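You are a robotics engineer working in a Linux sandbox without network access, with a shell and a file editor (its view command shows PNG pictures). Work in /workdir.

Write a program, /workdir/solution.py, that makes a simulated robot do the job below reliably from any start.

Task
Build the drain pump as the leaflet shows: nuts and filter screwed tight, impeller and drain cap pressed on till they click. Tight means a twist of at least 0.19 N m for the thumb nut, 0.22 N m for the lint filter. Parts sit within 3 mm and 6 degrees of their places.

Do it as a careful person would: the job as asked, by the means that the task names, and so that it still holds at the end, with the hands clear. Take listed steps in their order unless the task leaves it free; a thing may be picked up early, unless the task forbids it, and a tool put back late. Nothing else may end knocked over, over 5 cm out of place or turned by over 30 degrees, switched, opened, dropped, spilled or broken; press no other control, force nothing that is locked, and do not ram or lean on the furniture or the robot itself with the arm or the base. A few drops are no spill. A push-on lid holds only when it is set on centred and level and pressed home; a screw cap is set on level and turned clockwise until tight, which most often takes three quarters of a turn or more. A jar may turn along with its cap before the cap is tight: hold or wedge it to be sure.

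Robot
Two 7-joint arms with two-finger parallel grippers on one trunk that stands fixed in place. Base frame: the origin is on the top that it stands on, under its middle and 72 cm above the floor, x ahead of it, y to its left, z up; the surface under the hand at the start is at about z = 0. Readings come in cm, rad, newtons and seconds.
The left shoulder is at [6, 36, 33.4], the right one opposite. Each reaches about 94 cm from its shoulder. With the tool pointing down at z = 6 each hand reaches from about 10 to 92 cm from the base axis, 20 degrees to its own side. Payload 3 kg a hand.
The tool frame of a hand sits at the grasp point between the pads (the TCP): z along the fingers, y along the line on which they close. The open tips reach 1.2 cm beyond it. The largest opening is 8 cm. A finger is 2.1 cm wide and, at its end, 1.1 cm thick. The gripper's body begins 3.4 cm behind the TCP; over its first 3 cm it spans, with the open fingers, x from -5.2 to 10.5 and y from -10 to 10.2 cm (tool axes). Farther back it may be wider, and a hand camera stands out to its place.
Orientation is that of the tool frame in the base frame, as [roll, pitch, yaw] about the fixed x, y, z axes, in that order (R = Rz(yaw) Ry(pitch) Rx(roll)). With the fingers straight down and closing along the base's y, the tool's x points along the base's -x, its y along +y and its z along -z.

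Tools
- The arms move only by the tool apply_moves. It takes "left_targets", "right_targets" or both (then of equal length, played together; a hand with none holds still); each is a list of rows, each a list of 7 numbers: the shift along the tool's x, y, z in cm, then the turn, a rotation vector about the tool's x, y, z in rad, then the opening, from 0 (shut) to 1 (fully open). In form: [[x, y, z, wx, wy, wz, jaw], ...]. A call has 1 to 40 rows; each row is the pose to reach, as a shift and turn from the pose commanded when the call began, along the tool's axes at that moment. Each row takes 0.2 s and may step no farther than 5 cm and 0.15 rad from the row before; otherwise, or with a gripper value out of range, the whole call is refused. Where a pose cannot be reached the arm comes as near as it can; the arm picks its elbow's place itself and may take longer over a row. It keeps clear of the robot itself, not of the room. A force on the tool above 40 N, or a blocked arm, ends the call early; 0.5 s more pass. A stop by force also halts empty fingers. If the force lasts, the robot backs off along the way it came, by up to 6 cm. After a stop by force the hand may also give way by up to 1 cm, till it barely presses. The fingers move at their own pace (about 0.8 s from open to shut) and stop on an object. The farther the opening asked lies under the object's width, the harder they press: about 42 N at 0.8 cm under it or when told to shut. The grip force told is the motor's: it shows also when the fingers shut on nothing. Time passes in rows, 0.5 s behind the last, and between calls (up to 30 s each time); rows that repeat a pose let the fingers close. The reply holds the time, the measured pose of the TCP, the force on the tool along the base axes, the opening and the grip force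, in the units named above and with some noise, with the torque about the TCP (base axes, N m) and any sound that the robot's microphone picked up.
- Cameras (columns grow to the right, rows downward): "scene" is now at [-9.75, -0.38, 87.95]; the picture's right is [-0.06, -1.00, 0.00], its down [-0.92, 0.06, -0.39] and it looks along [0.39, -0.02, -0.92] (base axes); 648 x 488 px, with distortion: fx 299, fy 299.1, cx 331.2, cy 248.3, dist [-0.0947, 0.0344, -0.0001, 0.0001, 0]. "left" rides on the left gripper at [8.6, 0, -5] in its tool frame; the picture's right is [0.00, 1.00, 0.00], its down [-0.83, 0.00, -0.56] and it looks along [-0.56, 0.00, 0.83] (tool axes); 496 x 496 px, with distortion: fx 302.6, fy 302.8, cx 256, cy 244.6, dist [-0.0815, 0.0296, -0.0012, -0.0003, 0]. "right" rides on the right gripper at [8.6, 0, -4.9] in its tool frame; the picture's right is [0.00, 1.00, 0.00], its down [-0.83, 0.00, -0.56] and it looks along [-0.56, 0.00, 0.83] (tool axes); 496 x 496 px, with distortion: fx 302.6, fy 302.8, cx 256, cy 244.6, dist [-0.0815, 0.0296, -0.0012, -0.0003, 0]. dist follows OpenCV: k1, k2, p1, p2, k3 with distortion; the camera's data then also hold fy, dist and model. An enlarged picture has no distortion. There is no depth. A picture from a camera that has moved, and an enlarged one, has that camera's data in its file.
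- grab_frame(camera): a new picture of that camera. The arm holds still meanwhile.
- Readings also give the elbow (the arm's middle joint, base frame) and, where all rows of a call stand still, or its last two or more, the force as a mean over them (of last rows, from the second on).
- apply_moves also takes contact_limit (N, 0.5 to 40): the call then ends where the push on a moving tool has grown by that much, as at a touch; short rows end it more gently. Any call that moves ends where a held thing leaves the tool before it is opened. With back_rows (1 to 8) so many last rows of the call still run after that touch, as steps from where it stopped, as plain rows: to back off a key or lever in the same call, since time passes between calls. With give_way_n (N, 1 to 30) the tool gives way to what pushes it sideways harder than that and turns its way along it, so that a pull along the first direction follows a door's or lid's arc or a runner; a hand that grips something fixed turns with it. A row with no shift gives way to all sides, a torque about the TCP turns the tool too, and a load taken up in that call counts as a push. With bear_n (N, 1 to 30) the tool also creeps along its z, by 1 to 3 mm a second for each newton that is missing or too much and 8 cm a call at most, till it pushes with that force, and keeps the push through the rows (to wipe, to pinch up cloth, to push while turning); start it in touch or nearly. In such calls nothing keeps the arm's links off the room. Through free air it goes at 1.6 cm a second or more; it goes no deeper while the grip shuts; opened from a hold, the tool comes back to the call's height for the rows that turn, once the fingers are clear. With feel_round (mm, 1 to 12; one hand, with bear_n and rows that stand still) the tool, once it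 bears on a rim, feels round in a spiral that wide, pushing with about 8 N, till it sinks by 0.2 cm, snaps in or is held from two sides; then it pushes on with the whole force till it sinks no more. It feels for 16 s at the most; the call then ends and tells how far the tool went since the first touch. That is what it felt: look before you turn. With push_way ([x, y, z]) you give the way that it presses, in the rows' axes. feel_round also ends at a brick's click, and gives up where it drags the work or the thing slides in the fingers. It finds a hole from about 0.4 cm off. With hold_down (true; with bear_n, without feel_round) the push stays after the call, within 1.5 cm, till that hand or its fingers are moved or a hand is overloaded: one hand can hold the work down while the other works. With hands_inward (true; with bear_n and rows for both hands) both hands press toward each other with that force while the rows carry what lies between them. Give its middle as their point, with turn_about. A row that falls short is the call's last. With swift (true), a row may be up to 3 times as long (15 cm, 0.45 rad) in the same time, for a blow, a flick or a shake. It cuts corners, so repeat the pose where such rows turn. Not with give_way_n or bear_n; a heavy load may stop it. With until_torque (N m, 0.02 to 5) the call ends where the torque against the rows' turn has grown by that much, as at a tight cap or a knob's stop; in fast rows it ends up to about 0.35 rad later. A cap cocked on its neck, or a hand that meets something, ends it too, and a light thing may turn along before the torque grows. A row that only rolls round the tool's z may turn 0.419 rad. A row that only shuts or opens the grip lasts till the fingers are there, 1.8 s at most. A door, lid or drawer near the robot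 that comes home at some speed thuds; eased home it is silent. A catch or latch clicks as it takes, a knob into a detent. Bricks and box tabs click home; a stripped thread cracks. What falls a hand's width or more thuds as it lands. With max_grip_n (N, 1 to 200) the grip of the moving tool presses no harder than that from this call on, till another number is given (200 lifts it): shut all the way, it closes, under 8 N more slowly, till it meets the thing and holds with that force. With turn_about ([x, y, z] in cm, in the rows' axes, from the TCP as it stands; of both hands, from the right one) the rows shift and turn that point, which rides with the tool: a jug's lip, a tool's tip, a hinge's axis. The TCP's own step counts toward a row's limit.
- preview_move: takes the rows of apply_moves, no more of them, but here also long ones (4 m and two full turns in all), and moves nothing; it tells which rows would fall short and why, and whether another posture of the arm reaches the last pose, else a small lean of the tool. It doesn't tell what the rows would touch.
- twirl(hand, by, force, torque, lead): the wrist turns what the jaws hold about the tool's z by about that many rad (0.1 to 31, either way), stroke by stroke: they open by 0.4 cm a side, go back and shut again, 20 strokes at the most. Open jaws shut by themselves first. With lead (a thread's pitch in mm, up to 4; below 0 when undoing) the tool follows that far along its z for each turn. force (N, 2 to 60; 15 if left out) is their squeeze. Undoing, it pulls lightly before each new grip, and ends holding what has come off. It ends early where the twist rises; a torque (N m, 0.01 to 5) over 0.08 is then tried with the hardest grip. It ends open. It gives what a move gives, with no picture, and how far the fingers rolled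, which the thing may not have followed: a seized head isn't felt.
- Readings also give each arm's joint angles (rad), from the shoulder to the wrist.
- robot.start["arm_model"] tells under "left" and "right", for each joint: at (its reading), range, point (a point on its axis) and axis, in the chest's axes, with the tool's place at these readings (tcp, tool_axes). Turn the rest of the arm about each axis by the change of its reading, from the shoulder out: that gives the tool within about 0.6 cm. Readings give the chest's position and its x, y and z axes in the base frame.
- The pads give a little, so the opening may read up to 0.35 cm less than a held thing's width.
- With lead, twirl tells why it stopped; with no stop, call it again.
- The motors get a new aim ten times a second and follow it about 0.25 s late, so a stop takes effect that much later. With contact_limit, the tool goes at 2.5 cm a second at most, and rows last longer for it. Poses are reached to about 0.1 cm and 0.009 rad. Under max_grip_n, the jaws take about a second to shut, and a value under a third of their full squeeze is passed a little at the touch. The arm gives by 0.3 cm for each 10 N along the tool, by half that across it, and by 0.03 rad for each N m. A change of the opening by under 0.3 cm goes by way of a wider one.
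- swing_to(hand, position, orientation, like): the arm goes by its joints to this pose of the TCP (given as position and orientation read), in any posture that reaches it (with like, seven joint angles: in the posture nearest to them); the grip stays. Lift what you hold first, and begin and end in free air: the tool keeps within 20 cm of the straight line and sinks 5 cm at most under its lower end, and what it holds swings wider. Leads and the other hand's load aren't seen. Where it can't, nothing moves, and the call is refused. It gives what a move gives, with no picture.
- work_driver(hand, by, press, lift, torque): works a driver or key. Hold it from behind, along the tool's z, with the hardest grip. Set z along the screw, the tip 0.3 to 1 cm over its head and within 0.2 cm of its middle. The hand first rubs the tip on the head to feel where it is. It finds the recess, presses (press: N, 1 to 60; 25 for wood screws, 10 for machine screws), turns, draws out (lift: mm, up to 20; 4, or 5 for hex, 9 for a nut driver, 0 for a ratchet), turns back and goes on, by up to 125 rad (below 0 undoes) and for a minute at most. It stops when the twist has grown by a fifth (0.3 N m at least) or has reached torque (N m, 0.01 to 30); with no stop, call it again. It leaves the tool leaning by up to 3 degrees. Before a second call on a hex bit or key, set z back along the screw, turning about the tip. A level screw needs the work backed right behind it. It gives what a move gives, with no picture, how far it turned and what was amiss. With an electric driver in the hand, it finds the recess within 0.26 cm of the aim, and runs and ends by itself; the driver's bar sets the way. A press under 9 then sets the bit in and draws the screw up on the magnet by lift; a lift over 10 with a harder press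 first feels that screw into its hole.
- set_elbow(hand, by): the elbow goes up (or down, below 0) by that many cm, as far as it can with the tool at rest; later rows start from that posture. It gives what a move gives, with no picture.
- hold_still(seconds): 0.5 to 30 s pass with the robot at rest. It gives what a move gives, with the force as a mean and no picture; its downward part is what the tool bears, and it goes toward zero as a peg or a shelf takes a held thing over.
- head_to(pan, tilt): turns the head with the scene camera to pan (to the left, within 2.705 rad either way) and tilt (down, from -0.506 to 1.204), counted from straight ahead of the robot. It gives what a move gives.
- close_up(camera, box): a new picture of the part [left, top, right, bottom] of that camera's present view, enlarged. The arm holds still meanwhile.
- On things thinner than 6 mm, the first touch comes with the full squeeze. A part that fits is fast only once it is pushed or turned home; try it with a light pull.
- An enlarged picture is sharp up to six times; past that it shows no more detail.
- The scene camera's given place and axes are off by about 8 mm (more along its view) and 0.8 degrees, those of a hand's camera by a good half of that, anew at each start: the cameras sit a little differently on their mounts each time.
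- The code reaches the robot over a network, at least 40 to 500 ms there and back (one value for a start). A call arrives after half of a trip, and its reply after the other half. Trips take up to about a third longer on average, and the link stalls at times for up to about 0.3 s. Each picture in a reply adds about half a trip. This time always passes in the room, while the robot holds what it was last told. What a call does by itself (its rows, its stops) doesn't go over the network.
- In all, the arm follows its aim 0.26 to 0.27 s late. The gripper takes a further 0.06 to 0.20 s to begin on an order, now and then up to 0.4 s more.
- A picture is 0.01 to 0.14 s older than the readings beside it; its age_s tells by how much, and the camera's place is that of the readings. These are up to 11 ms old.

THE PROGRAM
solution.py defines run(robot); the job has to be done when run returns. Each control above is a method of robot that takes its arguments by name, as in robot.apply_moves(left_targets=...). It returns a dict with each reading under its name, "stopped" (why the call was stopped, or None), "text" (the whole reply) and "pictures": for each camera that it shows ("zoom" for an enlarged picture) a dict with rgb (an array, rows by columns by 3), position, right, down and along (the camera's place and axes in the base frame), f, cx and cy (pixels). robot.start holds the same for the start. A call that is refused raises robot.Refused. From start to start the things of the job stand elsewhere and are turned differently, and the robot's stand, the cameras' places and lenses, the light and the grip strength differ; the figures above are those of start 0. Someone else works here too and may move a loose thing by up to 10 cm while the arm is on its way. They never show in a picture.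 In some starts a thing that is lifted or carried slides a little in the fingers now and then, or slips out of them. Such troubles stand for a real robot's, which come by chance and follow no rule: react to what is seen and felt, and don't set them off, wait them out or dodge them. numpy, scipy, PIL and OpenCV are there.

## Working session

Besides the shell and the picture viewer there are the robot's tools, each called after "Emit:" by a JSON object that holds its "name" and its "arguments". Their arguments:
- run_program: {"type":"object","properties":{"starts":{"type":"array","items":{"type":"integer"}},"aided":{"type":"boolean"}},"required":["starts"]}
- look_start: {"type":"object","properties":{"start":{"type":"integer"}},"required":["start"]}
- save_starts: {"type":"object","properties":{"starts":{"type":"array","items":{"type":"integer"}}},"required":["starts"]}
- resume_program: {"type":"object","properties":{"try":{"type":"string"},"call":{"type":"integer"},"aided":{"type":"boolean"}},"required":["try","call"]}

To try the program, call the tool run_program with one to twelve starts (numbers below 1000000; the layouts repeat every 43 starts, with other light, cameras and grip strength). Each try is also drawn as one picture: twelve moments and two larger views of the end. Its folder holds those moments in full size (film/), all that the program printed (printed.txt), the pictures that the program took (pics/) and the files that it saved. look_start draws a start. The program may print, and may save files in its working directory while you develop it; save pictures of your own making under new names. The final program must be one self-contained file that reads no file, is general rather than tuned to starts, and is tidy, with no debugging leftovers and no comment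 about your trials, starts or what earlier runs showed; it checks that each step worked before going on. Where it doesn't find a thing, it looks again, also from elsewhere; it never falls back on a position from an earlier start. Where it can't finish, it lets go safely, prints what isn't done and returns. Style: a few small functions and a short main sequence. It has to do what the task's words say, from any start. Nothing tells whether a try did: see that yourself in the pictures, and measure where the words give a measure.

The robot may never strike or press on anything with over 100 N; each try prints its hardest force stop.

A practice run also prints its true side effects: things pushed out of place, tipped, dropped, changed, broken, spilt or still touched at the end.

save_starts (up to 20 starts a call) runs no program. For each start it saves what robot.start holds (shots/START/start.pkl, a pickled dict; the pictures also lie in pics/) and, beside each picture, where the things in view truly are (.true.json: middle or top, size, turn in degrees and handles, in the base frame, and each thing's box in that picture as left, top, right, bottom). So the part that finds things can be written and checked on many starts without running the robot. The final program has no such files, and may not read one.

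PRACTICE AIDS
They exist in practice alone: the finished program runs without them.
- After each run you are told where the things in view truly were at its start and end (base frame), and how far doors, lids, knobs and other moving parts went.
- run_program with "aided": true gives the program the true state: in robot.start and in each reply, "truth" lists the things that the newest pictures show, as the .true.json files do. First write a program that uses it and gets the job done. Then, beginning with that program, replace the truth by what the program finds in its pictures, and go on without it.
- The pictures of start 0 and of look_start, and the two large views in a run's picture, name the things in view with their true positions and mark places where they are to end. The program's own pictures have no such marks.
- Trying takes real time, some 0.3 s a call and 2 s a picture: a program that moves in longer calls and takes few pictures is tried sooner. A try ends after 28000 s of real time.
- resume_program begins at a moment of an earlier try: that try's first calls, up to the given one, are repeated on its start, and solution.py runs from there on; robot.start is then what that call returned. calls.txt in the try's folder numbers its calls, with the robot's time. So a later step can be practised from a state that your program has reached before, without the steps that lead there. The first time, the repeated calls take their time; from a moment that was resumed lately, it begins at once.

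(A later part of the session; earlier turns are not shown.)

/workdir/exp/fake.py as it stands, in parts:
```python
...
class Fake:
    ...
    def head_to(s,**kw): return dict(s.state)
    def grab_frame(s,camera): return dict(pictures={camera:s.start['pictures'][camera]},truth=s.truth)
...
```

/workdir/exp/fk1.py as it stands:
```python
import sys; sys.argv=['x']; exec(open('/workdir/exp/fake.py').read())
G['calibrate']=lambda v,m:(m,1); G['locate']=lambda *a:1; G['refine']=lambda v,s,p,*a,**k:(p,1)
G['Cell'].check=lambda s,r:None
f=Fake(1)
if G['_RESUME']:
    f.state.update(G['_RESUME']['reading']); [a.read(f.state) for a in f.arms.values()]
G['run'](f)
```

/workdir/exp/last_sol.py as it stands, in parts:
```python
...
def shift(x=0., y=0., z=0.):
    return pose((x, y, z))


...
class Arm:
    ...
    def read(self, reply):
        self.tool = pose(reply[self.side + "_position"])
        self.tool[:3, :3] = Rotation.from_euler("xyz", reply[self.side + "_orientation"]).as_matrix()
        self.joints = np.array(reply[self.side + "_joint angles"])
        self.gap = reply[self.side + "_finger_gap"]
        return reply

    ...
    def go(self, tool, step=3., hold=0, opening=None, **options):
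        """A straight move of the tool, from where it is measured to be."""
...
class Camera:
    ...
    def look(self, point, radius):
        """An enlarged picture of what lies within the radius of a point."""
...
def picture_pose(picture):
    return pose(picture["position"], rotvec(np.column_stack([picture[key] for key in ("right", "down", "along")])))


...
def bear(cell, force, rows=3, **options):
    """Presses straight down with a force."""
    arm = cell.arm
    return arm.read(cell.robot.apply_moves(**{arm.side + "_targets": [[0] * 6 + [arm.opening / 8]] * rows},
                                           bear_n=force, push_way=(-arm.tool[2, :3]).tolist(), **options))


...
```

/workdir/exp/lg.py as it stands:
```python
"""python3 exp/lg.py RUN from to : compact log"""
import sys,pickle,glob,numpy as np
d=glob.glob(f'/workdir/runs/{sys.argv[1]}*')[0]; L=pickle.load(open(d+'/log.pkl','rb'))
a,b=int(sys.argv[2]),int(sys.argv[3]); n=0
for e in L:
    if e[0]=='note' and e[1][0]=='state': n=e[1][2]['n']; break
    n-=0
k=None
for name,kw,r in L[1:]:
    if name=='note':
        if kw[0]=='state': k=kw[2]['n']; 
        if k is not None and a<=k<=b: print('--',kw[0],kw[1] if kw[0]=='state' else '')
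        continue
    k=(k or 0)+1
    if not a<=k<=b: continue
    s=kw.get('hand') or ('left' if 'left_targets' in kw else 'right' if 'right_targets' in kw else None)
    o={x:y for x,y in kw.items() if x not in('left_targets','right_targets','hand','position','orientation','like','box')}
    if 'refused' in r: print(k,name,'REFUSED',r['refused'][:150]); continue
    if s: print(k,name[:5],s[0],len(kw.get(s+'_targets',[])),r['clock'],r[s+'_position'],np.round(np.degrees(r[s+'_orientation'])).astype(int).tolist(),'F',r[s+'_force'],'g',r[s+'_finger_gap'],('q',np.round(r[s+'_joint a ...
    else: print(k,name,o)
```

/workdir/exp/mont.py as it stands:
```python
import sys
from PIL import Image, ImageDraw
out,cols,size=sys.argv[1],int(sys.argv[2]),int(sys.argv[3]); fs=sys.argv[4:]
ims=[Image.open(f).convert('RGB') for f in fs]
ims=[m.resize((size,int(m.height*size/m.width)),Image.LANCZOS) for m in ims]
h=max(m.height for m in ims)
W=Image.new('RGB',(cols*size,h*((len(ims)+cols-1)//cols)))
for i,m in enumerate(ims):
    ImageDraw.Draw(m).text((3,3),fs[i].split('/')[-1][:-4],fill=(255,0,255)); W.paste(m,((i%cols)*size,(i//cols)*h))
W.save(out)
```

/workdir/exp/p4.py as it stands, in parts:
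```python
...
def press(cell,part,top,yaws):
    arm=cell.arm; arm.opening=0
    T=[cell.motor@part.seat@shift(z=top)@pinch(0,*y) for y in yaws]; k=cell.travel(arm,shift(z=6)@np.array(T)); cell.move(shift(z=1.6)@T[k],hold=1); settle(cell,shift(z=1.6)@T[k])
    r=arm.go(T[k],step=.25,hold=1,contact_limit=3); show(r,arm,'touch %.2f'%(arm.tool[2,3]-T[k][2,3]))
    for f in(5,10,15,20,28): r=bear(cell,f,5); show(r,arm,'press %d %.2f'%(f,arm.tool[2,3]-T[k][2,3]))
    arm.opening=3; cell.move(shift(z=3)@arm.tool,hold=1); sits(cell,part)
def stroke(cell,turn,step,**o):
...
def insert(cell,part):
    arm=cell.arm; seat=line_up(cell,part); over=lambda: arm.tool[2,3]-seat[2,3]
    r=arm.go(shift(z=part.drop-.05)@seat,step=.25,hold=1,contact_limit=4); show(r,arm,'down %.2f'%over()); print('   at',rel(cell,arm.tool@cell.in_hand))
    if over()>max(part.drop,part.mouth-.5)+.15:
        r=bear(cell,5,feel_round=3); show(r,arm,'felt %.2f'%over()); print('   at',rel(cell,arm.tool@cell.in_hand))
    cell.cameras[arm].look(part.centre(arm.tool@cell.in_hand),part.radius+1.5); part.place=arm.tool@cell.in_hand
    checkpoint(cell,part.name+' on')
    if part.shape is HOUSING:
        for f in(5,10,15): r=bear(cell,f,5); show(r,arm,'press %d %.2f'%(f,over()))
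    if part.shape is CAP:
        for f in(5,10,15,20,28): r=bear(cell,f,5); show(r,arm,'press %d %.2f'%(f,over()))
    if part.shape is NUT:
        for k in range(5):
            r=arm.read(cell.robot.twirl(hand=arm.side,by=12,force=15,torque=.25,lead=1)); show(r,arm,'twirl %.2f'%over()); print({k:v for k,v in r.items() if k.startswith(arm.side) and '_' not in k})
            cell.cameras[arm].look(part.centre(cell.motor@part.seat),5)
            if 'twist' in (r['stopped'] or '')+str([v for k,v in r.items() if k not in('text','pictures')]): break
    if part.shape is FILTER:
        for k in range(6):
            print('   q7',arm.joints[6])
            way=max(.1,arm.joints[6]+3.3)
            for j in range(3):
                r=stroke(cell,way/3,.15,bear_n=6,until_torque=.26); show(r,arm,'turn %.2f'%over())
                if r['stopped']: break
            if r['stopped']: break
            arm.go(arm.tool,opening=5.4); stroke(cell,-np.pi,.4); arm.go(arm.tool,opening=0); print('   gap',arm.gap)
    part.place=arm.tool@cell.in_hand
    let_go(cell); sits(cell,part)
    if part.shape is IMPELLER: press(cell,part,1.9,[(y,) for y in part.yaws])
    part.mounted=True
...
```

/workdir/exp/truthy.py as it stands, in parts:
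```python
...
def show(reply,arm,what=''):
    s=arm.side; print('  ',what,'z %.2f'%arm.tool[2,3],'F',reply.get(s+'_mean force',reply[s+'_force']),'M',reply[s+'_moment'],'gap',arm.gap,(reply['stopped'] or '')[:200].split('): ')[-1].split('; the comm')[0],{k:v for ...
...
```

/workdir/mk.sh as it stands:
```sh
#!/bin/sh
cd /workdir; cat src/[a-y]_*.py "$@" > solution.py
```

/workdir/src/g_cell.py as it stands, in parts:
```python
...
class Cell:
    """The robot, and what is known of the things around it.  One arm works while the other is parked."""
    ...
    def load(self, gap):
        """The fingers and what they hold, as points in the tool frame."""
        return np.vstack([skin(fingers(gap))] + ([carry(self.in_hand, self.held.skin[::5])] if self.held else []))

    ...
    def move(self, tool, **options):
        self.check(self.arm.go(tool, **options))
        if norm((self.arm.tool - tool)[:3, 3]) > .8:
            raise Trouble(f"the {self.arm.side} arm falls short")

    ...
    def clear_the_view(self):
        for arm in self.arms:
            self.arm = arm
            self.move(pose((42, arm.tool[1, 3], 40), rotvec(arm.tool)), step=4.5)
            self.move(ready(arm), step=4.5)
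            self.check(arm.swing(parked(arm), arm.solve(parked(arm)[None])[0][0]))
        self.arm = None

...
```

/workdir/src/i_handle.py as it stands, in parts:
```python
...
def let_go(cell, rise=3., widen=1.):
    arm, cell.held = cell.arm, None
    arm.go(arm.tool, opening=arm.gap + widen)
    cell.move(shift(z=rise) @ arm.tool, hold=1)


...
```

```bash
cd /workdir && python3 exp/lg.py 026 176 200; ls runs/026_start1/pics/*.png | wc -l; python3 exp/mont.py pics/m.png 4 320 runs/026_start1/pics/*_zoom.png
```

```text
176 apply r 2 345.3 [30.4, 11.87, 12.5] [-180, 1, 78] F [0.8, 0.3, -0.3] g 2.19   
177 apply r 2 346.6 [30.46, 11.97, 12.47] [180, 1, 78] F [0.6, 0.2, -0.2] g 2.19   
178 apply r 2 348.0 [30.48, 11.88, 12.5] [-180, 1, 78] F [-0.5, -0.3, 0.0] g 2.19   
179 apply r 4 349.7 [30.5, 11.9, 11.75] [-180, 1, 78] F [-0.5, -1.2, -1.4] g 2.19  {'contact_limit': 4} 
180 close_up {'camera': 'right'}
-- state impeller on
181 apply r 1 351.6 [30.5, 11.9, 11.75] [-180, 1, 78] F [1.5, 0.3, -0.5] g 3.19   
182 apply r 2 352.9 [30.53, 11.87, 14.84] [-180, 1, 78] F [1.1, 0.3, 0.3] g 3.19   
183 close_up {'camera': 'right'}
184 apply r 4 355.2 [30.54, 11.81, 21.65] [-180, 1, 78] F [0.2, -0.2, -0.3] g 3.19   
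185 close_up {'camera': 'right'}
186 apply r 1 357.5 [30.54, 11.82, 21.63] [-180, 1, 78] F [-0.1, -0.3, 1.1] g 0.0   
187 apply r 3 359.0 [30.39, 12.08, 18.2] [180, 0, 77] F [1.0, 0.8, 0.5] g 0.0   
188 apply r 3 360.5 [30.47, 11.89, 13.84] [180, 0, 78] F [-0.3, -0.1, -0.9] g 0.0   
189 apply r 2 361.8 [30.49, 11.93, 13.85] [180, 0, 77] F [0.0, 0.3, -0.9] g 0.0   
190 apply r 2 363.1 [30.49, 11.93, 13.86] [180, 0, 77] F [1.1, 1.2, -0.1] g 0.0   
191 apply r 2 364.5 [30.4, 12.06, 13.71] [-180, 0, 78] F [-0.5, -0.5, 0.2] g 0.0   
192 apply r 2 365.8 [30.52, 11.95, 13.81] [-180, 0, 78] F [-0.5, 0.0, -0.7] g 0.0   
193 apply r 2 367.1 [30.52, 11.92, 13.69] [-180, 0, 77] F [0.2, 1.2, 1.0] g 0.0   
194 apply r 8 369.6 [30.45, 12.05, 12.36] [180, 0, 78] F [-0.7, 0.5, 0.9] g 0.0  {'contact_limit': 3} 
195 apply r 5 371.5 [30.44, 12.03, 12.27] [180, 0, 78] F [-0.8, 0.5, 5.2] g 0.0  {'bear_n': 5, 'push_way': [0.001999998666666933, -0.0015926497311820565, 0.9999967317307427]} 
196 apply r 5 373.4 [30.51, 12.09, 12.25] [180, 0, 78] F [-1.2, -0.1, 10.7] g 0.0  {'bear_n': 10, 'push_way': [-0.0, -0.0015926529164868282, 0.9999987317275394]} 
197 apply r 5 375.3 [30.53, 12.12, 12.24] [180, 0, 78] F [-2.1, -1.8, 15.4] g 0.0  {'bear_n': 15, 'push_way': [-0.0, -0.0015926529164868282, 0.9999987317275395]} 
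198 apply r 5 377.2 [30.53, 12.14, 12.24] [180, 0, 78] F [-1.9, -4.0, 19.7] g 0.0  {'bear_n': 20, 'push_way': [-0.0, -0.0015926529164868282, 0.9999987317275395]} 
199 apply r 5 379.2 [30.56, 12.16, 12.23] [180, 0, 78] F [-2.7, -4.4, 28.2] g 0.0  {'bear_n': 28, 'push_way': [2.168404344971009e-19, -0.0035926458613059833, 0.9999935464270331]} 
200 apply r 3 380.7 [30.47, 12.05, 13.94] [180, 0, 78] F [1.3, -0.2, 0.1] g 2.99   
11
```

View /workdir/pics/m.png

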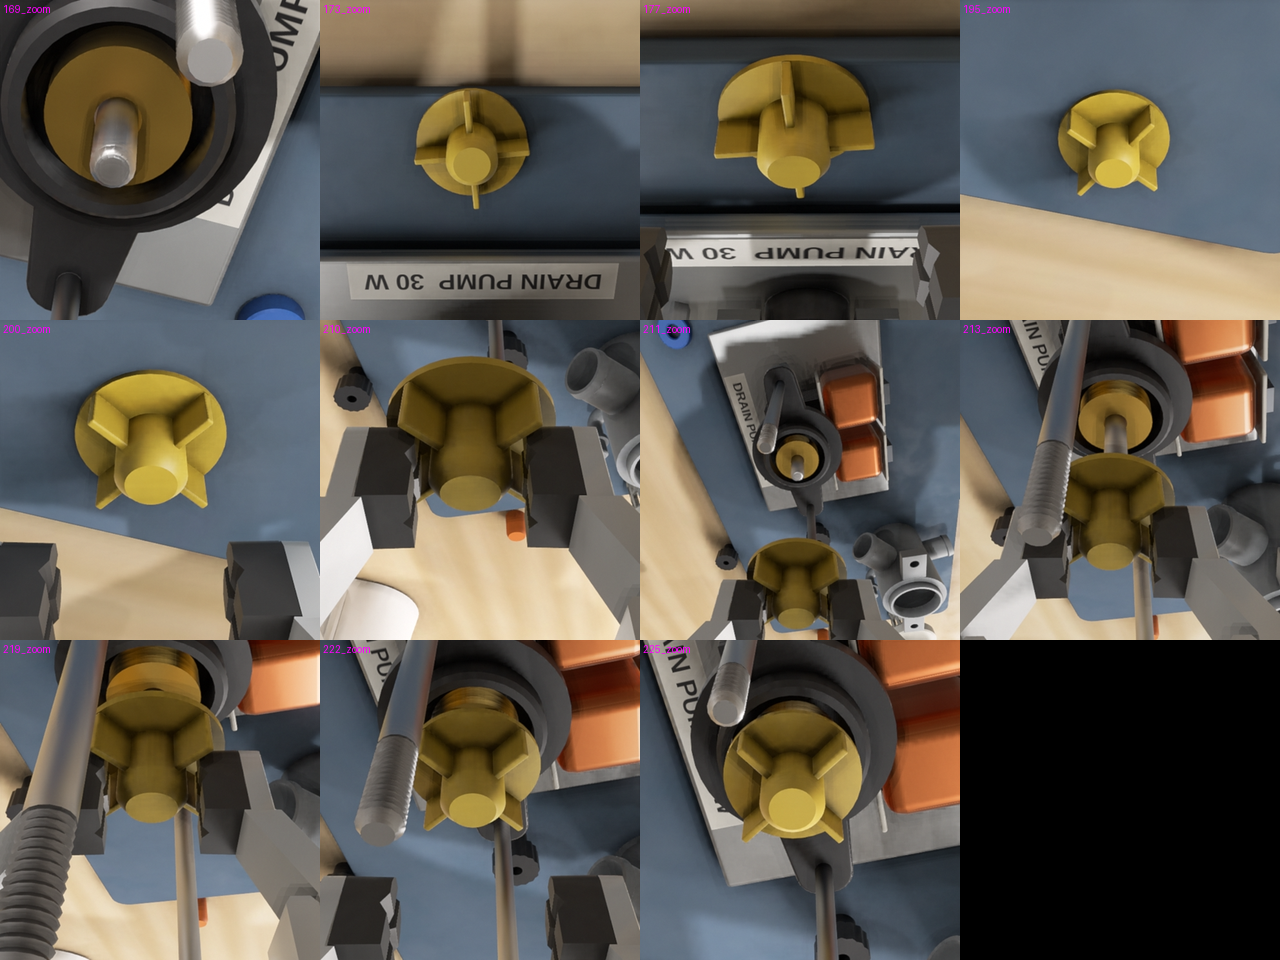

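```bash
cd /workdir
cat > exp/res.py <<'E'
"""python3 exp/res.py RUN NAME [k [call [patch]]] -> exp/state.py (embed before dev.py); prints the call number"""
import sys,pickle,base64,zlib,glob
d=glob.glob(f'/workdir/runs/{sys.argv[1]}*')[0]; L=pickle.load(open(d+'/log.pkl','rb'))
i,S=[(i,a[2]) for i,(n,a,r) in enumerate(L) if n=='note' and a[0]=='state' and a[1]==sys.argv[2]][int(sys.argv[3]) if len(sys.argv)>3 else 0]
if len(sys.argv)>4:
    for n,a,r in L[i:]:
        if n!='note' and S['n']<int(sys.argv[4]):
            S['n']+=1
            if 'clock' in r: S['reading']=r
if len(sys.argv)>5: exec(sys.argv[5])
S['start']={k:v for k,v in L[0][2].items() if k!='truth'}; S['reading']={k:v for k,v in S['reading'].items() if k not in('truth','text','pictures')}
open('/workdir/exp/state.py','w').write('\n_STATE=%r\n'%base64.b64encode(zlib.compress(pickle.dumps(S)))); print(d.split('/')[-1],'call',S['n'])
E
python3 exp/res.py 026 'impeller on' 0 200 "S['held']=None; S['parts'][3]=(S['parts'][3][0],True); S['openings'][1]=3"
python3 - <<'E'
p='exp/p4.py'; s=open(p).read()
s=s.replace("arm.opening=3; cell.move(shift(z=3)@arm.tool,hold=1)","arm.opening=3; arm.go(shift(z=4)@arm.tool,hold=1)")
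s=s.replace("    let_go(cell); sits","    cell.held=None; arm.go(shift(z=.045*max(0,r[arm.side+'_force'][2]))@arm.tool); let_go(cell); sits")
s=s.replace("for f in(5,10,15): r","for f in(5,10): r").replace("for f in(5,10,15,20,28): r=bear(cell,f,5); show(r,arm,'press %d %.2f'%(f,over()))","for f in(5,10,15,20): r=bear(cell,f,5); show(r,arm,'press %d %.2f'%(f,over()))")
open(p,'w').write(s)
E
./mk.sh exp/truthy.py exp/p4.py exp/state.py exp/dev.py; timeout 550 python3 exp/fk1.py | cut -c1-150 | grep  "#\|!!\|rror\|Trouble" | tail -70
```

```text
026_start1 call 200
# 200 red seal t 0
# 212 red seal held t 393.370498068717
# 223 red seal on t 404.3576801698454
# 229 housing t 408.7576801698454
# 239 housing held t 421.0510275294686
# 249 housing on t 431.20248894652974
# 257 left nut t 439.2024889465297
# 268 left nut held t 449.3659919542215
# 278 left nut on t 458.59205961624946
# 286 right nut t 463.1920596162494
# 297 right nut held t 473.90722561742496
# 307 right nut on t 483.03314569879365
# 315 green seal t 487.6331456987936
# 331 green seal held t 508.02899597254554
# 341 green seal on t 517.6562884896155
# 347 filter t 522.2562884896154
# 356 filter held t 531.3608343347236
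# 366 filter on t 543.7547195593933
!! row unreachable left [30.48 11.96 19.06] [[ 0.78 -0.37  0.    2.88  0.    0.63 -6.44]]
!! row unreachable left [30.48 11.96 19.06] [[ 0.78 -0.37  0.    2.88  0.    0.63 -6.44]]
!! row unreachable left [30.48 11.96 19.06] [[ 0.78 -0.37  0.    2.88  0.    0.63 -6.47]]
!! row unreachable left [30.48 11.96 19.06] [[ 0.78 -0.37  0.    2.88  0.    0.63 -6.51]]
!! row unreachable left [30.48 11.96 19.06] [[ 0.78 -0.37  0.    2.88  0.    0.63 -6.54]]
!! row unreachable left [30.48 11.96 19.06] [[ 0.78 -0.37  0.    2.88  0.    0.63 -6.54]]
# 408 drain cap t 602.9547195593926
# 420 drain cap held t 615.5477582806747
# 430 drain cap on t 625.5324578481664
# 440 end t 636.7324578481665
```

Emit:
{"name": "resume_program", "arguments": {"try": "026_start1", "call": 200}}

```text
start 1: the program ran to its end; ended at 1107 s after 196 calls; force stops 0; side effects: none; picture: runs/027_start1/film.png
truly, at the start (base frame, cm): magnet rotor middle [27.8, -6.4, 4.5], turned -141.0 degrees; brass bearing middle [18.4, 6.1, 0.8], turned -108.0 degrees; shaft seal middle [18.9, 23.9, 0.5], turned -71.0 degrees; red housing seal middle [33.5, 33.5, 2.0], turned -90.0 degrees; pump housing middle [38.2, -4.0, 5.1], turned -90.0 degrees; green filter seal middle [40.9, 37.0, 2.0], turned -90.0 degrees; thumb nut middle [30.0, 0.1, 2.2], turned 71.0 degrees; thumb nut middle [19.1, -1.6, 1.2], turned 121.0 degrees; impeller middle [21.7, 11.6, 2.0], turned 5.0 degrees; lint filter middle [38.8, -17.1, 4.6], turned -19.0 degrees; drain cap middle [26.9, -21.5, 1.0], turned -135.0 degrees; pump leaflet middle [60.7, 2.1, 13.3], turned -90.0 degrees; pump motor middle [31.7, 12.0, 8.7], turned -90.0 degrees; blue work board middle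 [32.5, 12.0, 1.0], turned -90.0 degrees
truly, at the end (base frame, cm): shaft seal middle [23.4, 20.6, 1.5], turned -98.0 degrees; pump housing middle [30.7, 11.9, 11.7], turned -91.0 degrees; green filter seal middle [30.4, 12.0, 15.3], turned -168.0 degrees; thumb nut middle [30.5, 16.6, 16.3], turned -15.0 degrees; thumb nut middle [30.4, 7.4, 16.3], turned -148.0 degrees; lint filter middle [38.8, -17.0, 4.6], turned -20.0 degrees; drain cap middle [26.9, -21.5, 1.0], turned -135.0 degrees; pump leaflet middle [60.7, 2.1, 13.3], turned -90.0 degrees; pump motor middle [31.6, 12.0, 8.7], turned -90.0 degrees; blue work board middle [32.5, 12.0, 1.0], turned -90.0 degrees
1 -0.02] [-0.06  0.41 -0.  ]
   motor 0.45 [ 0.05 -0.01  0.  ] 0.01
   motor 0.43 [ 0.   -0.01  0.  ] -0.04
   down 0.59 z 18.14 F [0.1, -0.4, 1.3] M [0.01, 0.0, -0.02] gap 2.37 the force on the tool changed by as much as was asked {}
   at [ 0.02 -4.6  14.69] tilt 0.1
# 329 right nut on t 794.8
   twirl 0.34 z 17.89 F [0.11, 0.18, 0.3] M [-0.01, 0.0, 0.02] gap 3.81  {'fingers rolled': 12.008, 'strokes': 5}
{}
   twirl 0.14 z 17.69 F [-0.22, -0.03, 0.18] M [0.03, 0.02, 0.0] gap 3.76  {'fingers rolled': 12.008, 'strokes': 5}
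{}
   twirl 0.01 z 17.56 F [-0.09, -0.11, -0.35] M [0.01, 0.01, 0.0] gap 3.75  {'fingers rolled': 8.796, 'strokes': 6}
{}
   twirl -0.05 z 17.50 F [0.16, -0.04, -0.23] M [-0.02, -0.02, 0.01] gap 3.71 the twist at the wrist rose to the torque asked for {'fingers rolled': 3.805, 'strokes': 4}
{}
   sits 0.86 [-0.06 -4.66 14.14] tilt 0.2
# 343 green seal t 1003.2
   far 0.52 [41.04 36.97  1.99] 6.536577056992156
   near 0.49 [41.03 36.97  2.  ] 0.00011459665254114654 False
   near 0.50 [41.03 36.97  2.  ] 0.00011459665254114654 True
   gap 5.71 5.8
# 363 green seal held t 1036.9
   held 0.36 [ 0.02  0.05 -0.04] [ 0.52  2.08 -0.  ]
   motor 0.55 [ 0.09 -0.09  0.  ] -0.63
   guide 0.64 [0.  0.  6.6]
   motor 0.48 [ 0.   -0.    0.01] -0.62
   guide 0.59 [-0.    0.    6.61]
   down 0.29 z 16.44 F [-0.7, -0.2, 2.3] M [0.03, 0.04, 0.01] gap 5.71 the force on the tool changed by as much as was asked {}
   at [ 0.08 -0.02 14.4 ] tilt 0.1
   felt -0.14 z 16.01 F [-0.63, -0.14, 4.84] M [0.0, -0.03, 0.02] gap 5.71 it sank and bears again, or is held from two sides {'the left tool went since the first touch': [-0.13, -0.01, -0.39]}
   at [-0.08 -0.03 13.97] tilt 1.3
# 378 green seal on t 1065.5
   sits 0.83 [-0.06  0.05 14.08] tilt 1.4
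# 384 filter t 1072.9
   far 0.78 [ 38.91 -17.15   4.59] 0.00011459665254114654
   near 0.69 [ 38.91 -17.14   4.59] 0.00011459347208369784 True
   gap 1.22 1.14
# 395 filter held t 1103.9
.py", line 649, in travel
    self.follow(way, shift(z=over) @ tools[index])
    ~~~~~~~~~~~^^^^^^^^^^^^^^^^^^^^^^^^^^^^^^^^^^^
  File "solution.py", line 658, in follow
    self.move(up)
    ~~~~~~~~~^^^^
  File "solution.py", line 632, in move
    self.check(self.arm.go(tool, **options))
    ~~~~~~~~~~^^^^^^^^^^^^^^^^^^^^^^^^^^^^^^
  File "solution.py", line 627, in check
    raise Trouble(f"the {part.name} slipped out of the fingers")
<run_path>.Trouble: the filter slipped out of the fingers

calls 396 clock 1106.6 real 1477 cpu 89
```

```bash
cd /workdir; head -75 runs/027_start1/printed.txt | cut -c1-260; python3 exp/lg.py 027 384 400
```

```text
# 200 red seal t 0
   far 0.64 [33.45 33.43  2.  ] 0.00011459347208369784
   near 0.60 [33.46 33.44  2.  ] 0.00011459665254114654 True
   gap 5.56 5.8
# 215 red seal held t 402.4
   held 0.62 [-0.1  -0.   -0.12] [-1.11  0.16  0.  ]
   motor 0.51 [ 0.03  0.03 -0.  ] -0.45
   motor 0.52 [-0.02 -0.01  0.  ] -0.45
   down 2.62 z 11.03 F [-0.1, -0.4, 0.1] M [-0.01, -0.01, 0.01] gap 5.56  {}
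   at [-0.06  0.11  8.82] tilt 0.0
# 227 red seal on t 418.9
   sits 0.80 [-0.02  0.08  6.47] tilt 2.3
# 233 housing t 425.8
   far 0.65 [37.96 -4.03  5.06] 0.00011459665254114654
   near 0.65 [37.97 -4.03  5.06] 0.00011459665254114654 True
   gap 5.73 5.8
# 242 housing held t 499.9
   held 0.58 [ 0.01  0.03 -0.02] [0.38 0.04 0.05]
   motor 0.44 [-0.04 -0.01 -0.  ] -0.42
   motor 0.46 [ 0.01  0.   -0.  ] -0.47
   down 0.37 z 15.30 F [0.3, 0.5, -0.3] M [0.0, 0.0, -0.01] gap 5.73 the force on the tool changed by as much as was asked {}
   at [0.06 0.05 6.97] tilt 0.1
# 257 housing on t 520.5
   press 5 0.32 z 15.25 F [-1.11, -2.63, 4.01] M [0.08, 0.03, -0.03] gap 5.73  {}
   press 10 0.30 z 15.23 F [-2.09, -4.18, 7.82] M [0.05, 0.05, 0.01] gap 5.73  {}
   sits 0.75 [0.02 0.15 6.87] tilt 1.6
# 265 left nut t 531.6
   far 0.72 [29.97  0.07  2.2 ] 0.00011459665254114654
   near 0.73 [29.95  0.09  2.2 ] 0.00011459347208369784 True
   gap 2.33 2.45
# 276 left nut held t 552.0
   held 0.88 [ 0.04  0.05 -0.02] [0.59 0.42 0.  ]
   motor 0.32 [-0.06  0.03 -0.  ] -1.56
   motor 0.30 [0.   0.02 0.  ] -1.62
   down 1.04 z 18.70 F [-0.1, 0.0, 1.1] M [-0.01, 0.03, 0.01] gap 2.33 the force on the tool changed by as much as was asked {}
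   at [ 0.02  4.6  15.14] tilt 0.3
   felt 0.53 z 18.19 F [-1.34, 0.02, 4.4] M [0.01, -0.04, 0.02] gap 2.32 it sank and bears again, or is held from two sides {'the right tool went since the first touch': [-0.11, -0.02, -0.5]}
   at [-0.09  4.59 14.63] tilt 0.2
# 291 left nut on t 575.9
   twirl 0.36 z 18.02 F [-0.26, -0.23, 0.06] M [0.0, -0.01, -0.02] gap 3.78  {'fingers rolled': 12.008, 'strokes': 6}
{}
   twirl 0.13 z 17.79 F [-0.07, 0.1, 0.06] M [-0.01, 0.0, 0.01] gap 3.78  {'fingers rolled': 12.008, 'strokes': 5}
{}
   twirl -0.03 z 17.63 F [-0.01, -0.11, -0.01] M [0.01, 0.02, 0.0] gap 3.78  {'fingers rolled': 12.008, 'strokes': 5}
{}
   twirl -0.11 z 17.55 F [0.19, -0.03, -0.18] M [0.04, -0.02, 0.0] gap 3.74 the twist at the wrist rose to the torque asked for {'fingers rolled': 3.438, 'strokes': 3}
{}
   sits 0.87 [-0.09  4.59 14.03] tilt 0.3
# 305 right nut t 759.3
   far 0.76 [19.08 -1.63  1.2 ] 0.00011459665254114654
   near 0.79 [19.09 -1.62  1.2 ] 0.00011459665254114654 True
   gap 2.37 2.45
# 316 right nut held t 778.4
   held 0.84 [ 0.02  0.01 -0.02] [-0.06  0.41 -0.  ]
   motor 0.45 [ 0.05 -0.01  0.  ] 0.01
   motor 0.43 [ 0.   -0.01  0.  ] -0.04
   down 0.59 z 18.14 F [0.1, -0.4, 1.3] M [0.01, 0.0, -0.02] gap 2.37 the force on the tool changed by as much as was asked {}
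   at [ 0.02 -4.6  14.69] tilt 0.1
# 329 right nut on t 794.8
   twirl 0.34 z 17.89 F [0.11, 0.18, 0.3] M [-0.01, 0.0, 0.02] gap 3.81  {'fingers rolled': 12.008, 'strokes': 5}
{}
   twirl 0.14 z 17.69 F [-0.22, -0.03, 0.18] M [0.03, 0.02, 0.0] gap 3.76  {'fingers rolled': 12.008, 'strokes': 5}
{}
   twirl 0.01 z 17.56 F [-0.09, -0.11, -0.35] M [0.01, 0.01, 0.0] gap 3.75  {'fingers rolled': 8.796, 'strokes': 6}
{}
   twirl -0.05 z 17.50 F [0.16, -0.04, -0.23] M [-0.02, -0.02, 0.01] gap 3.71 the twist at the wrist rose to the torque asked for {'fingers rolled': 3.805, 'strokes': 4}
{}
   sits 0.86 [-0.06 -4.66 14.14] tilt 0.2
# 343 green seal t 1003.2
   far 0.52 [41.04 36.97  1.99] 6.536577056992156
   near 0.49 [41.03 36.97  2.  ] 0.00011459665254114654 False
   near 0.50 [41.03 36.97  2.  ] 0.00011459665254114654 True
   gap 5.71 5.8
# 363 green seal held t 1036.9
   held 0.36 [ 0.02  0.05 -0.04] [ 0.52  2.08 -0.  ]
384 close_up {'camera': 'left'}
-- state filter
385 swing l 0 1078.1 [38.78, -17.15, 19.57] [-180, 0, 75] F [-0.4, 0.3, 0.3] g 6.66   
386 apply l 2 1079.4 [38.79, -17.1, 19.59] [180, 0, 75] F [-0.4, 0.0, -0.6] g 6.66   
387 close_up {'camera': 'left'}
388 apply l 1 1083.3 [38.78, -17.0, 19.6] [180, 0, 75] F [-0.9, 0.5, 0.7] g 2.36   
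389 swing l 0 1086.4 [38.94, -17.16, 11.18] [180, 0, 162] F [0.8, 0.5, 0.1] g 2.36   
390 apply l 2 1087.7 [38.88, -17.14, 11.17] [180, 0, 161] F [0.2, -0.3, 0.1] g 2.36   
391 close_up {'camera': 'left'}
392 apply l 1 1099.3 [38.87, -17.16, 8.88] [-180, 0, 160] F [-0.6, 0.8, 0.6] g 2.36  {'contact_limit': 8} 
393 apply l 2 1100.8 [38.96, -17.14, 8.1] [180, 0, 160] F [0.2, 0.2, 0.2] g 2.36  {'contact_limit': 8} 
394 apply l 1 1102.4 [38.95, -17.14, 8.1] [180, 0, 160] F [-0.1, -0.1, -0.2] g 1.22   
395 apply l 3 1103.9 [38.99, -17.16, 11.11] [180, 0, 160] F [0.4, -0.3, -0.6] g 1.22   
-- state filter held
396 apply l 7 1106.6 [38.96, -17.18, 29.82] [180, 0, 160] F [-0.7, -0.2, 0.1] g 0.04   
```

View /workdir/runs/027_start1/film.png

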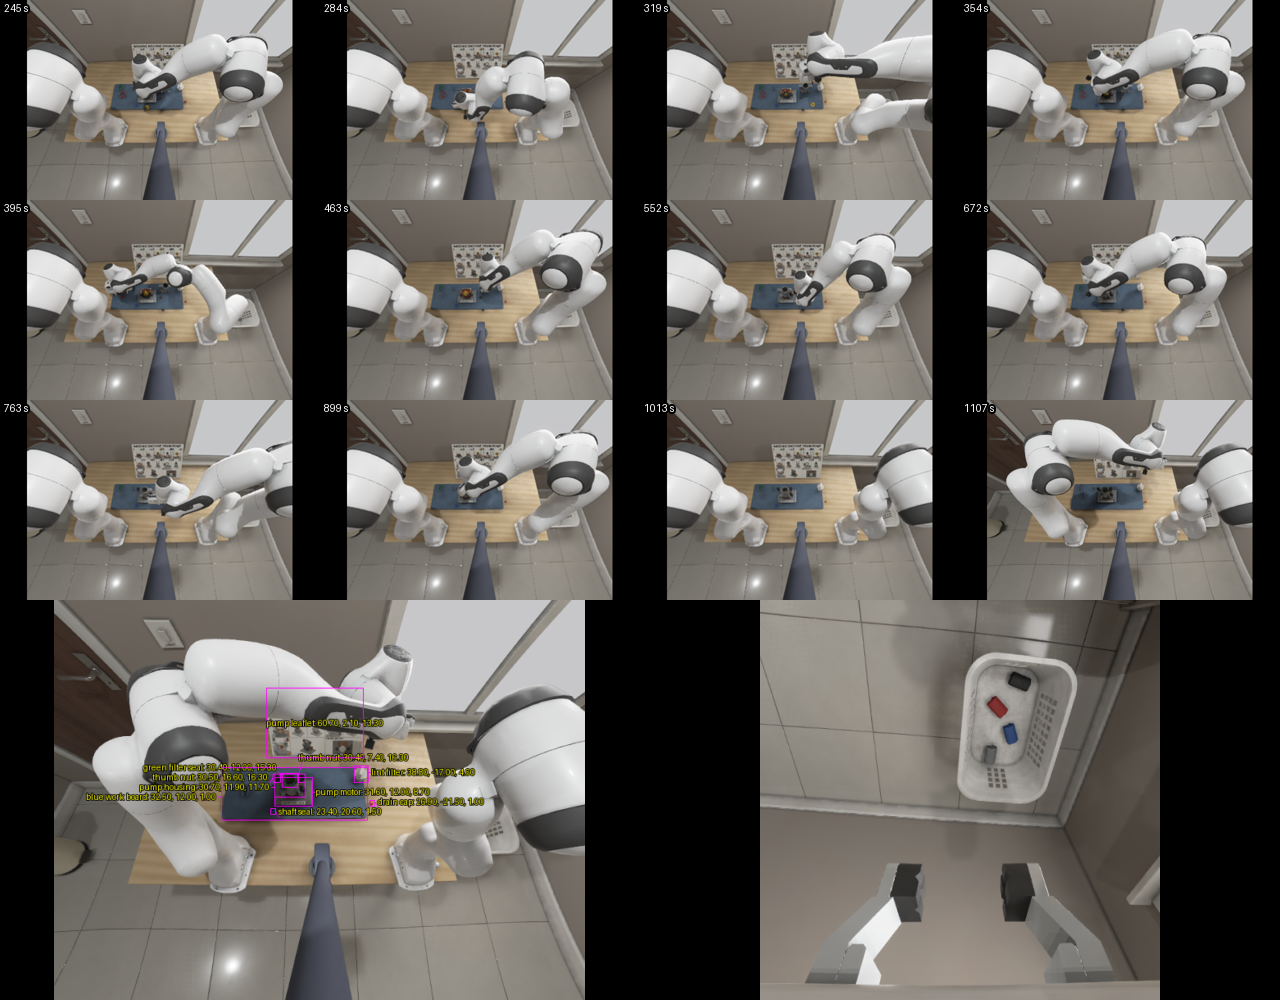

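```bash
cd /workdir
ls runs/027_start1/ runs/027_start1/pics/*.png | xargs -n1 basename | tr '\n' ' '; python3 - <<'E'
import pickle
L=pickle.load(open('/workdir/runs/027_start1/log.pkl','rb'))
print(L[-1][2]['text'][-700:])
for n,k,r in L:
    if 'heard' in r: print(n,r['clock'],r['heard'])
print([r['text'][-600:] for n,k,r in L if n=='twirl'][3])
E
```

```text
248_zoom.png 253_zoom.png 264_zoom.png 265_zoom.png 267_zoom.png 272_zoom.png 276_zoom.png 278_zoom.png 281_zoom.png 284_zoom.png 293_zoom.png 294_zoom.png 296_zoom.png 304_zoom.png 311_zoom.png 313_zoom.png 316_zoom.png 320_zoom.png 329_zoom.png 330_zoom.png 332_zoom.png 340_zoom.png 343_zoom.png 346_zoom.png 349_zoom.png 351_zoom.png 355_zoom.png 357_zoom.png 361_zoom.png 364_zoom.png 373_zoom.png 374_zoom.png 376_zoom.png 382_zoom.png 385_zoom.png 388_zoom.png 391_zoom.png 393_zoom.png 397_zoom.png 399_zoom.png 408_zoom.png 412_zoom.png 416_zoom.png 424_zoom.png 425_zoom.png 427_zoom.png 435_zoom.png 440_zoom.png 442_zoom.png 445_zoom.png 449_zoom.png : calls.txt film film.png log.pkl pics printed.txt solution.py -0.7, -0.2, 0.1]
left_moment: [-0.02, 0.02, 0.0]
left_finger_gap: 0.04
left_grip_force: 29.1
left_joint angles: [1.011, 0.262, 0.009, 1.812, -0.009, 1.068, 0.679]
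left_elbow: [14.43, 22.08, 61.75]
right_position: [10.01, -76.05, 38.06]
right_orientation: [-3.14, 0.0, 1.661]
right_force: [-0.3, 0.1, -0.6]
right_moment: [-0.01, 0.01, 0.01]
right_finger_gap: 3.37
right_grip_force: 0.0
right_joint angles: [-1.426, -0.482, -0.04, 2.429, -0.021, 1.194, 0.028]
right_elbow: [4.77, -28.95, 65.3]
left joints allow a turn about the tool's z of: [4.363, -1.396]
chest position: [0.01, -0.01, 33.41]
chest axes: [[1.0, 0.0, 0.0], [0.0, 1.0, 0.0], [0.0, 0.0, 1.0]]
head pan, tilt: [-0.002, 1.168]
heard: thud
apply_moves 1106.6 thud
 0.028]
left_elbow: [4.49, 28.89, 65.36]
right_position: [30.43, 16.62, 17.55]
right_orientation: [3.134, 0.007, 3.065]
right_force: [-1.2, -0.2, 0.1]
right_mean force: [0.19, -0.03, -0.18]
right_moment: [0.04, -0.02, 0.0]
right_finger_gap: 3.74
right_grip_force: 0.1
right_joint angles: [0.859, 0.312, 0.284, 2.107, -0.134, 0.73, 1.306]
right_elbow: [15.83, -21.33, 61.38]
chest position: [0.01, -0.01, 33.41]
chest axes: [[1.0, 0.0, 0.0], [0.0, 1.0, 0.0], [0.0, 0.0, 1.0]]
head pan, tilt: [-0.002, 1.168]
fingers rolled: 3.438
strokes: 3
stopped: the twist at the wrist rose to the torque asked for
```

```bash
cd /workdir/runs/027_start1/pics && python3 ../../../exp/mont.py /workdir/pics/m.png 4 360 264_zoom.png 272_zoom.png 276_zoom.png 278_zoom.png 296_zoom.png 304_zoom.png 311_zoom.png 332_zoom.png 399_zoom.png 424_zoom.png 427_zoom.png 435_zoom.png 440_zoom.png 442_zoom.png 445_zoom.png 449_zoom.png
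```

```text
(no output)
```

View /workdir/pics/m.png

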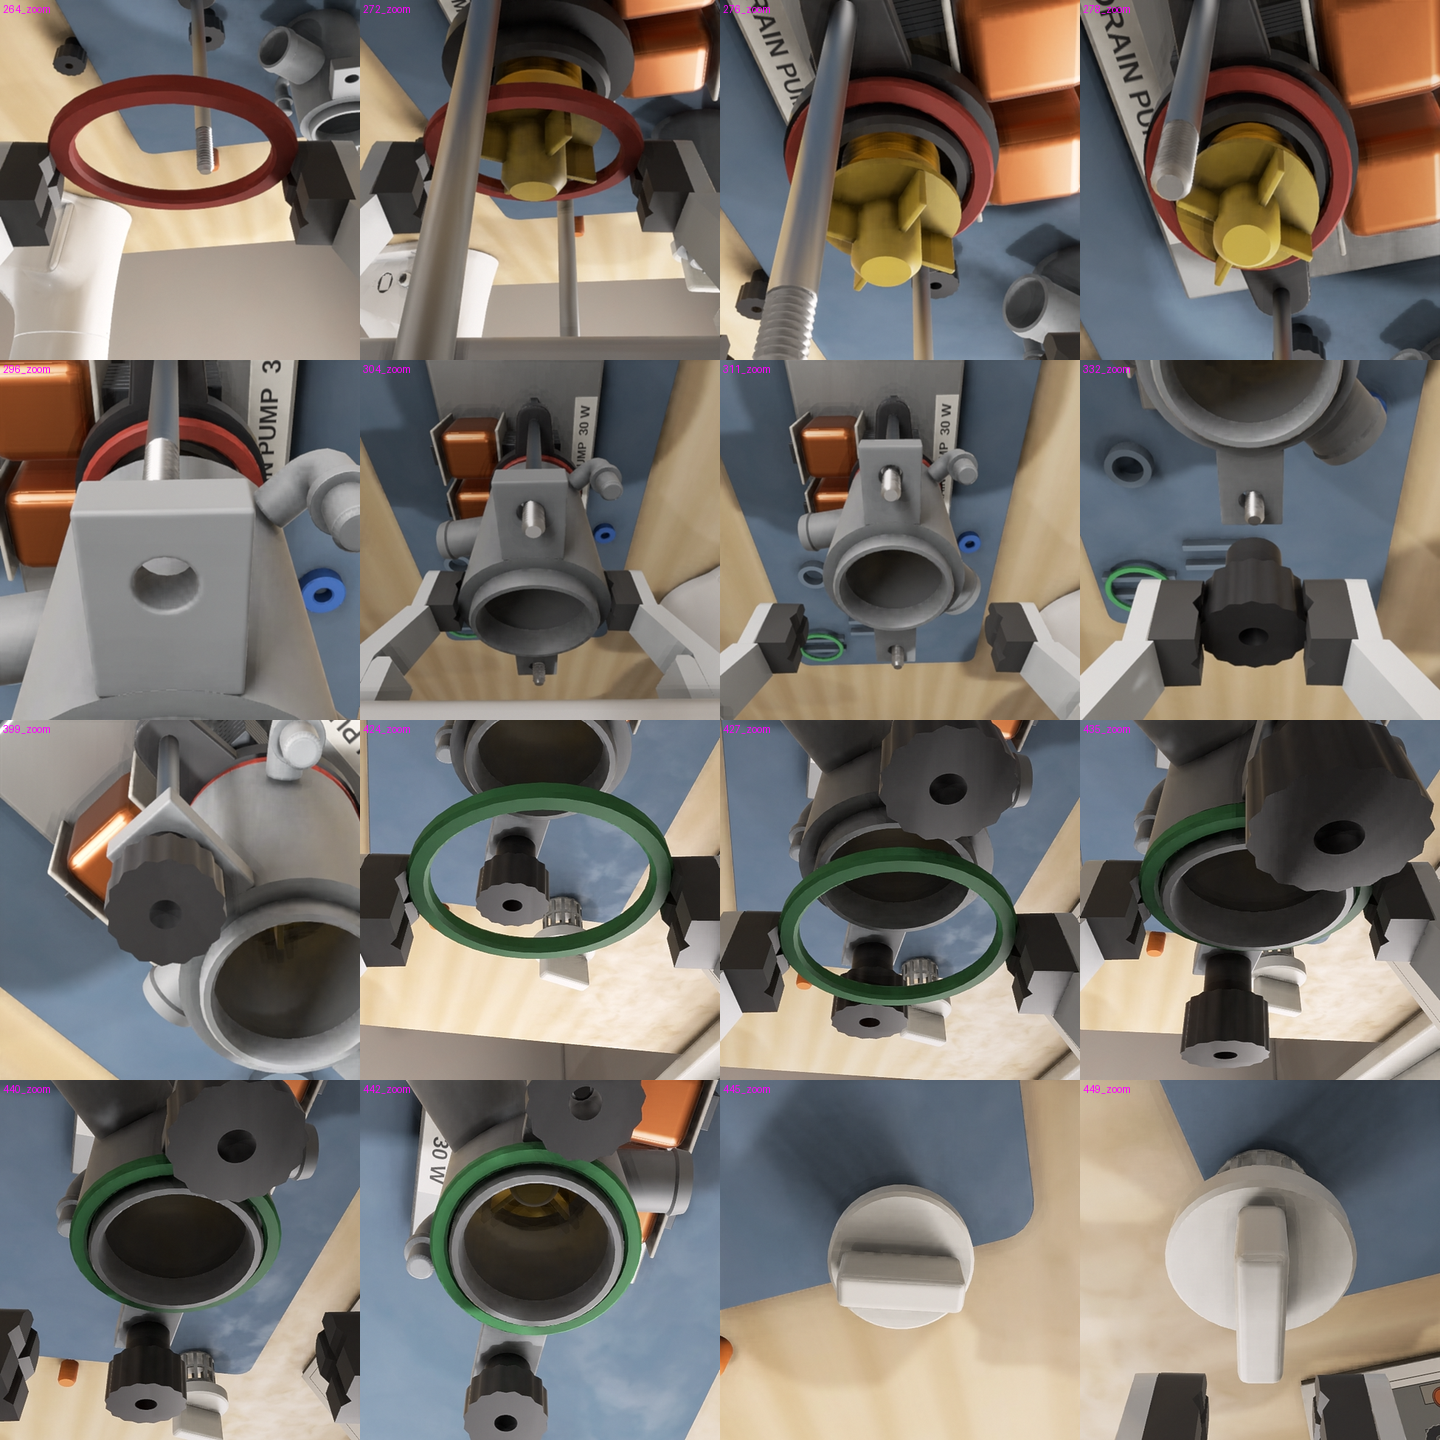

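```bash
cd /workdir && cat > exp/e14.py <<'E'

def prepare(cell): pass
def install(cell,part): pass
def run(robot):
    print('t0',_tm.time()%10000)
    cell=Cell(robot); cell.clear_the_view(); robot.head_to(pan=0,tilt=1.166)
    p=robot.grab_frame(camera='scene')['pictures']['scene']; P=picture_pose(p); cell.scene.mount=P
    for x,y,r in((33,-33,22),(33,0,22),(33,33,22),(58,0,30)): cell.scene.look((x,y,0),r)
    print('t1',_tm.time()%10000)
E
./mk.sh exp/e14.py exp/dev.py
```

```text
(no output)
```

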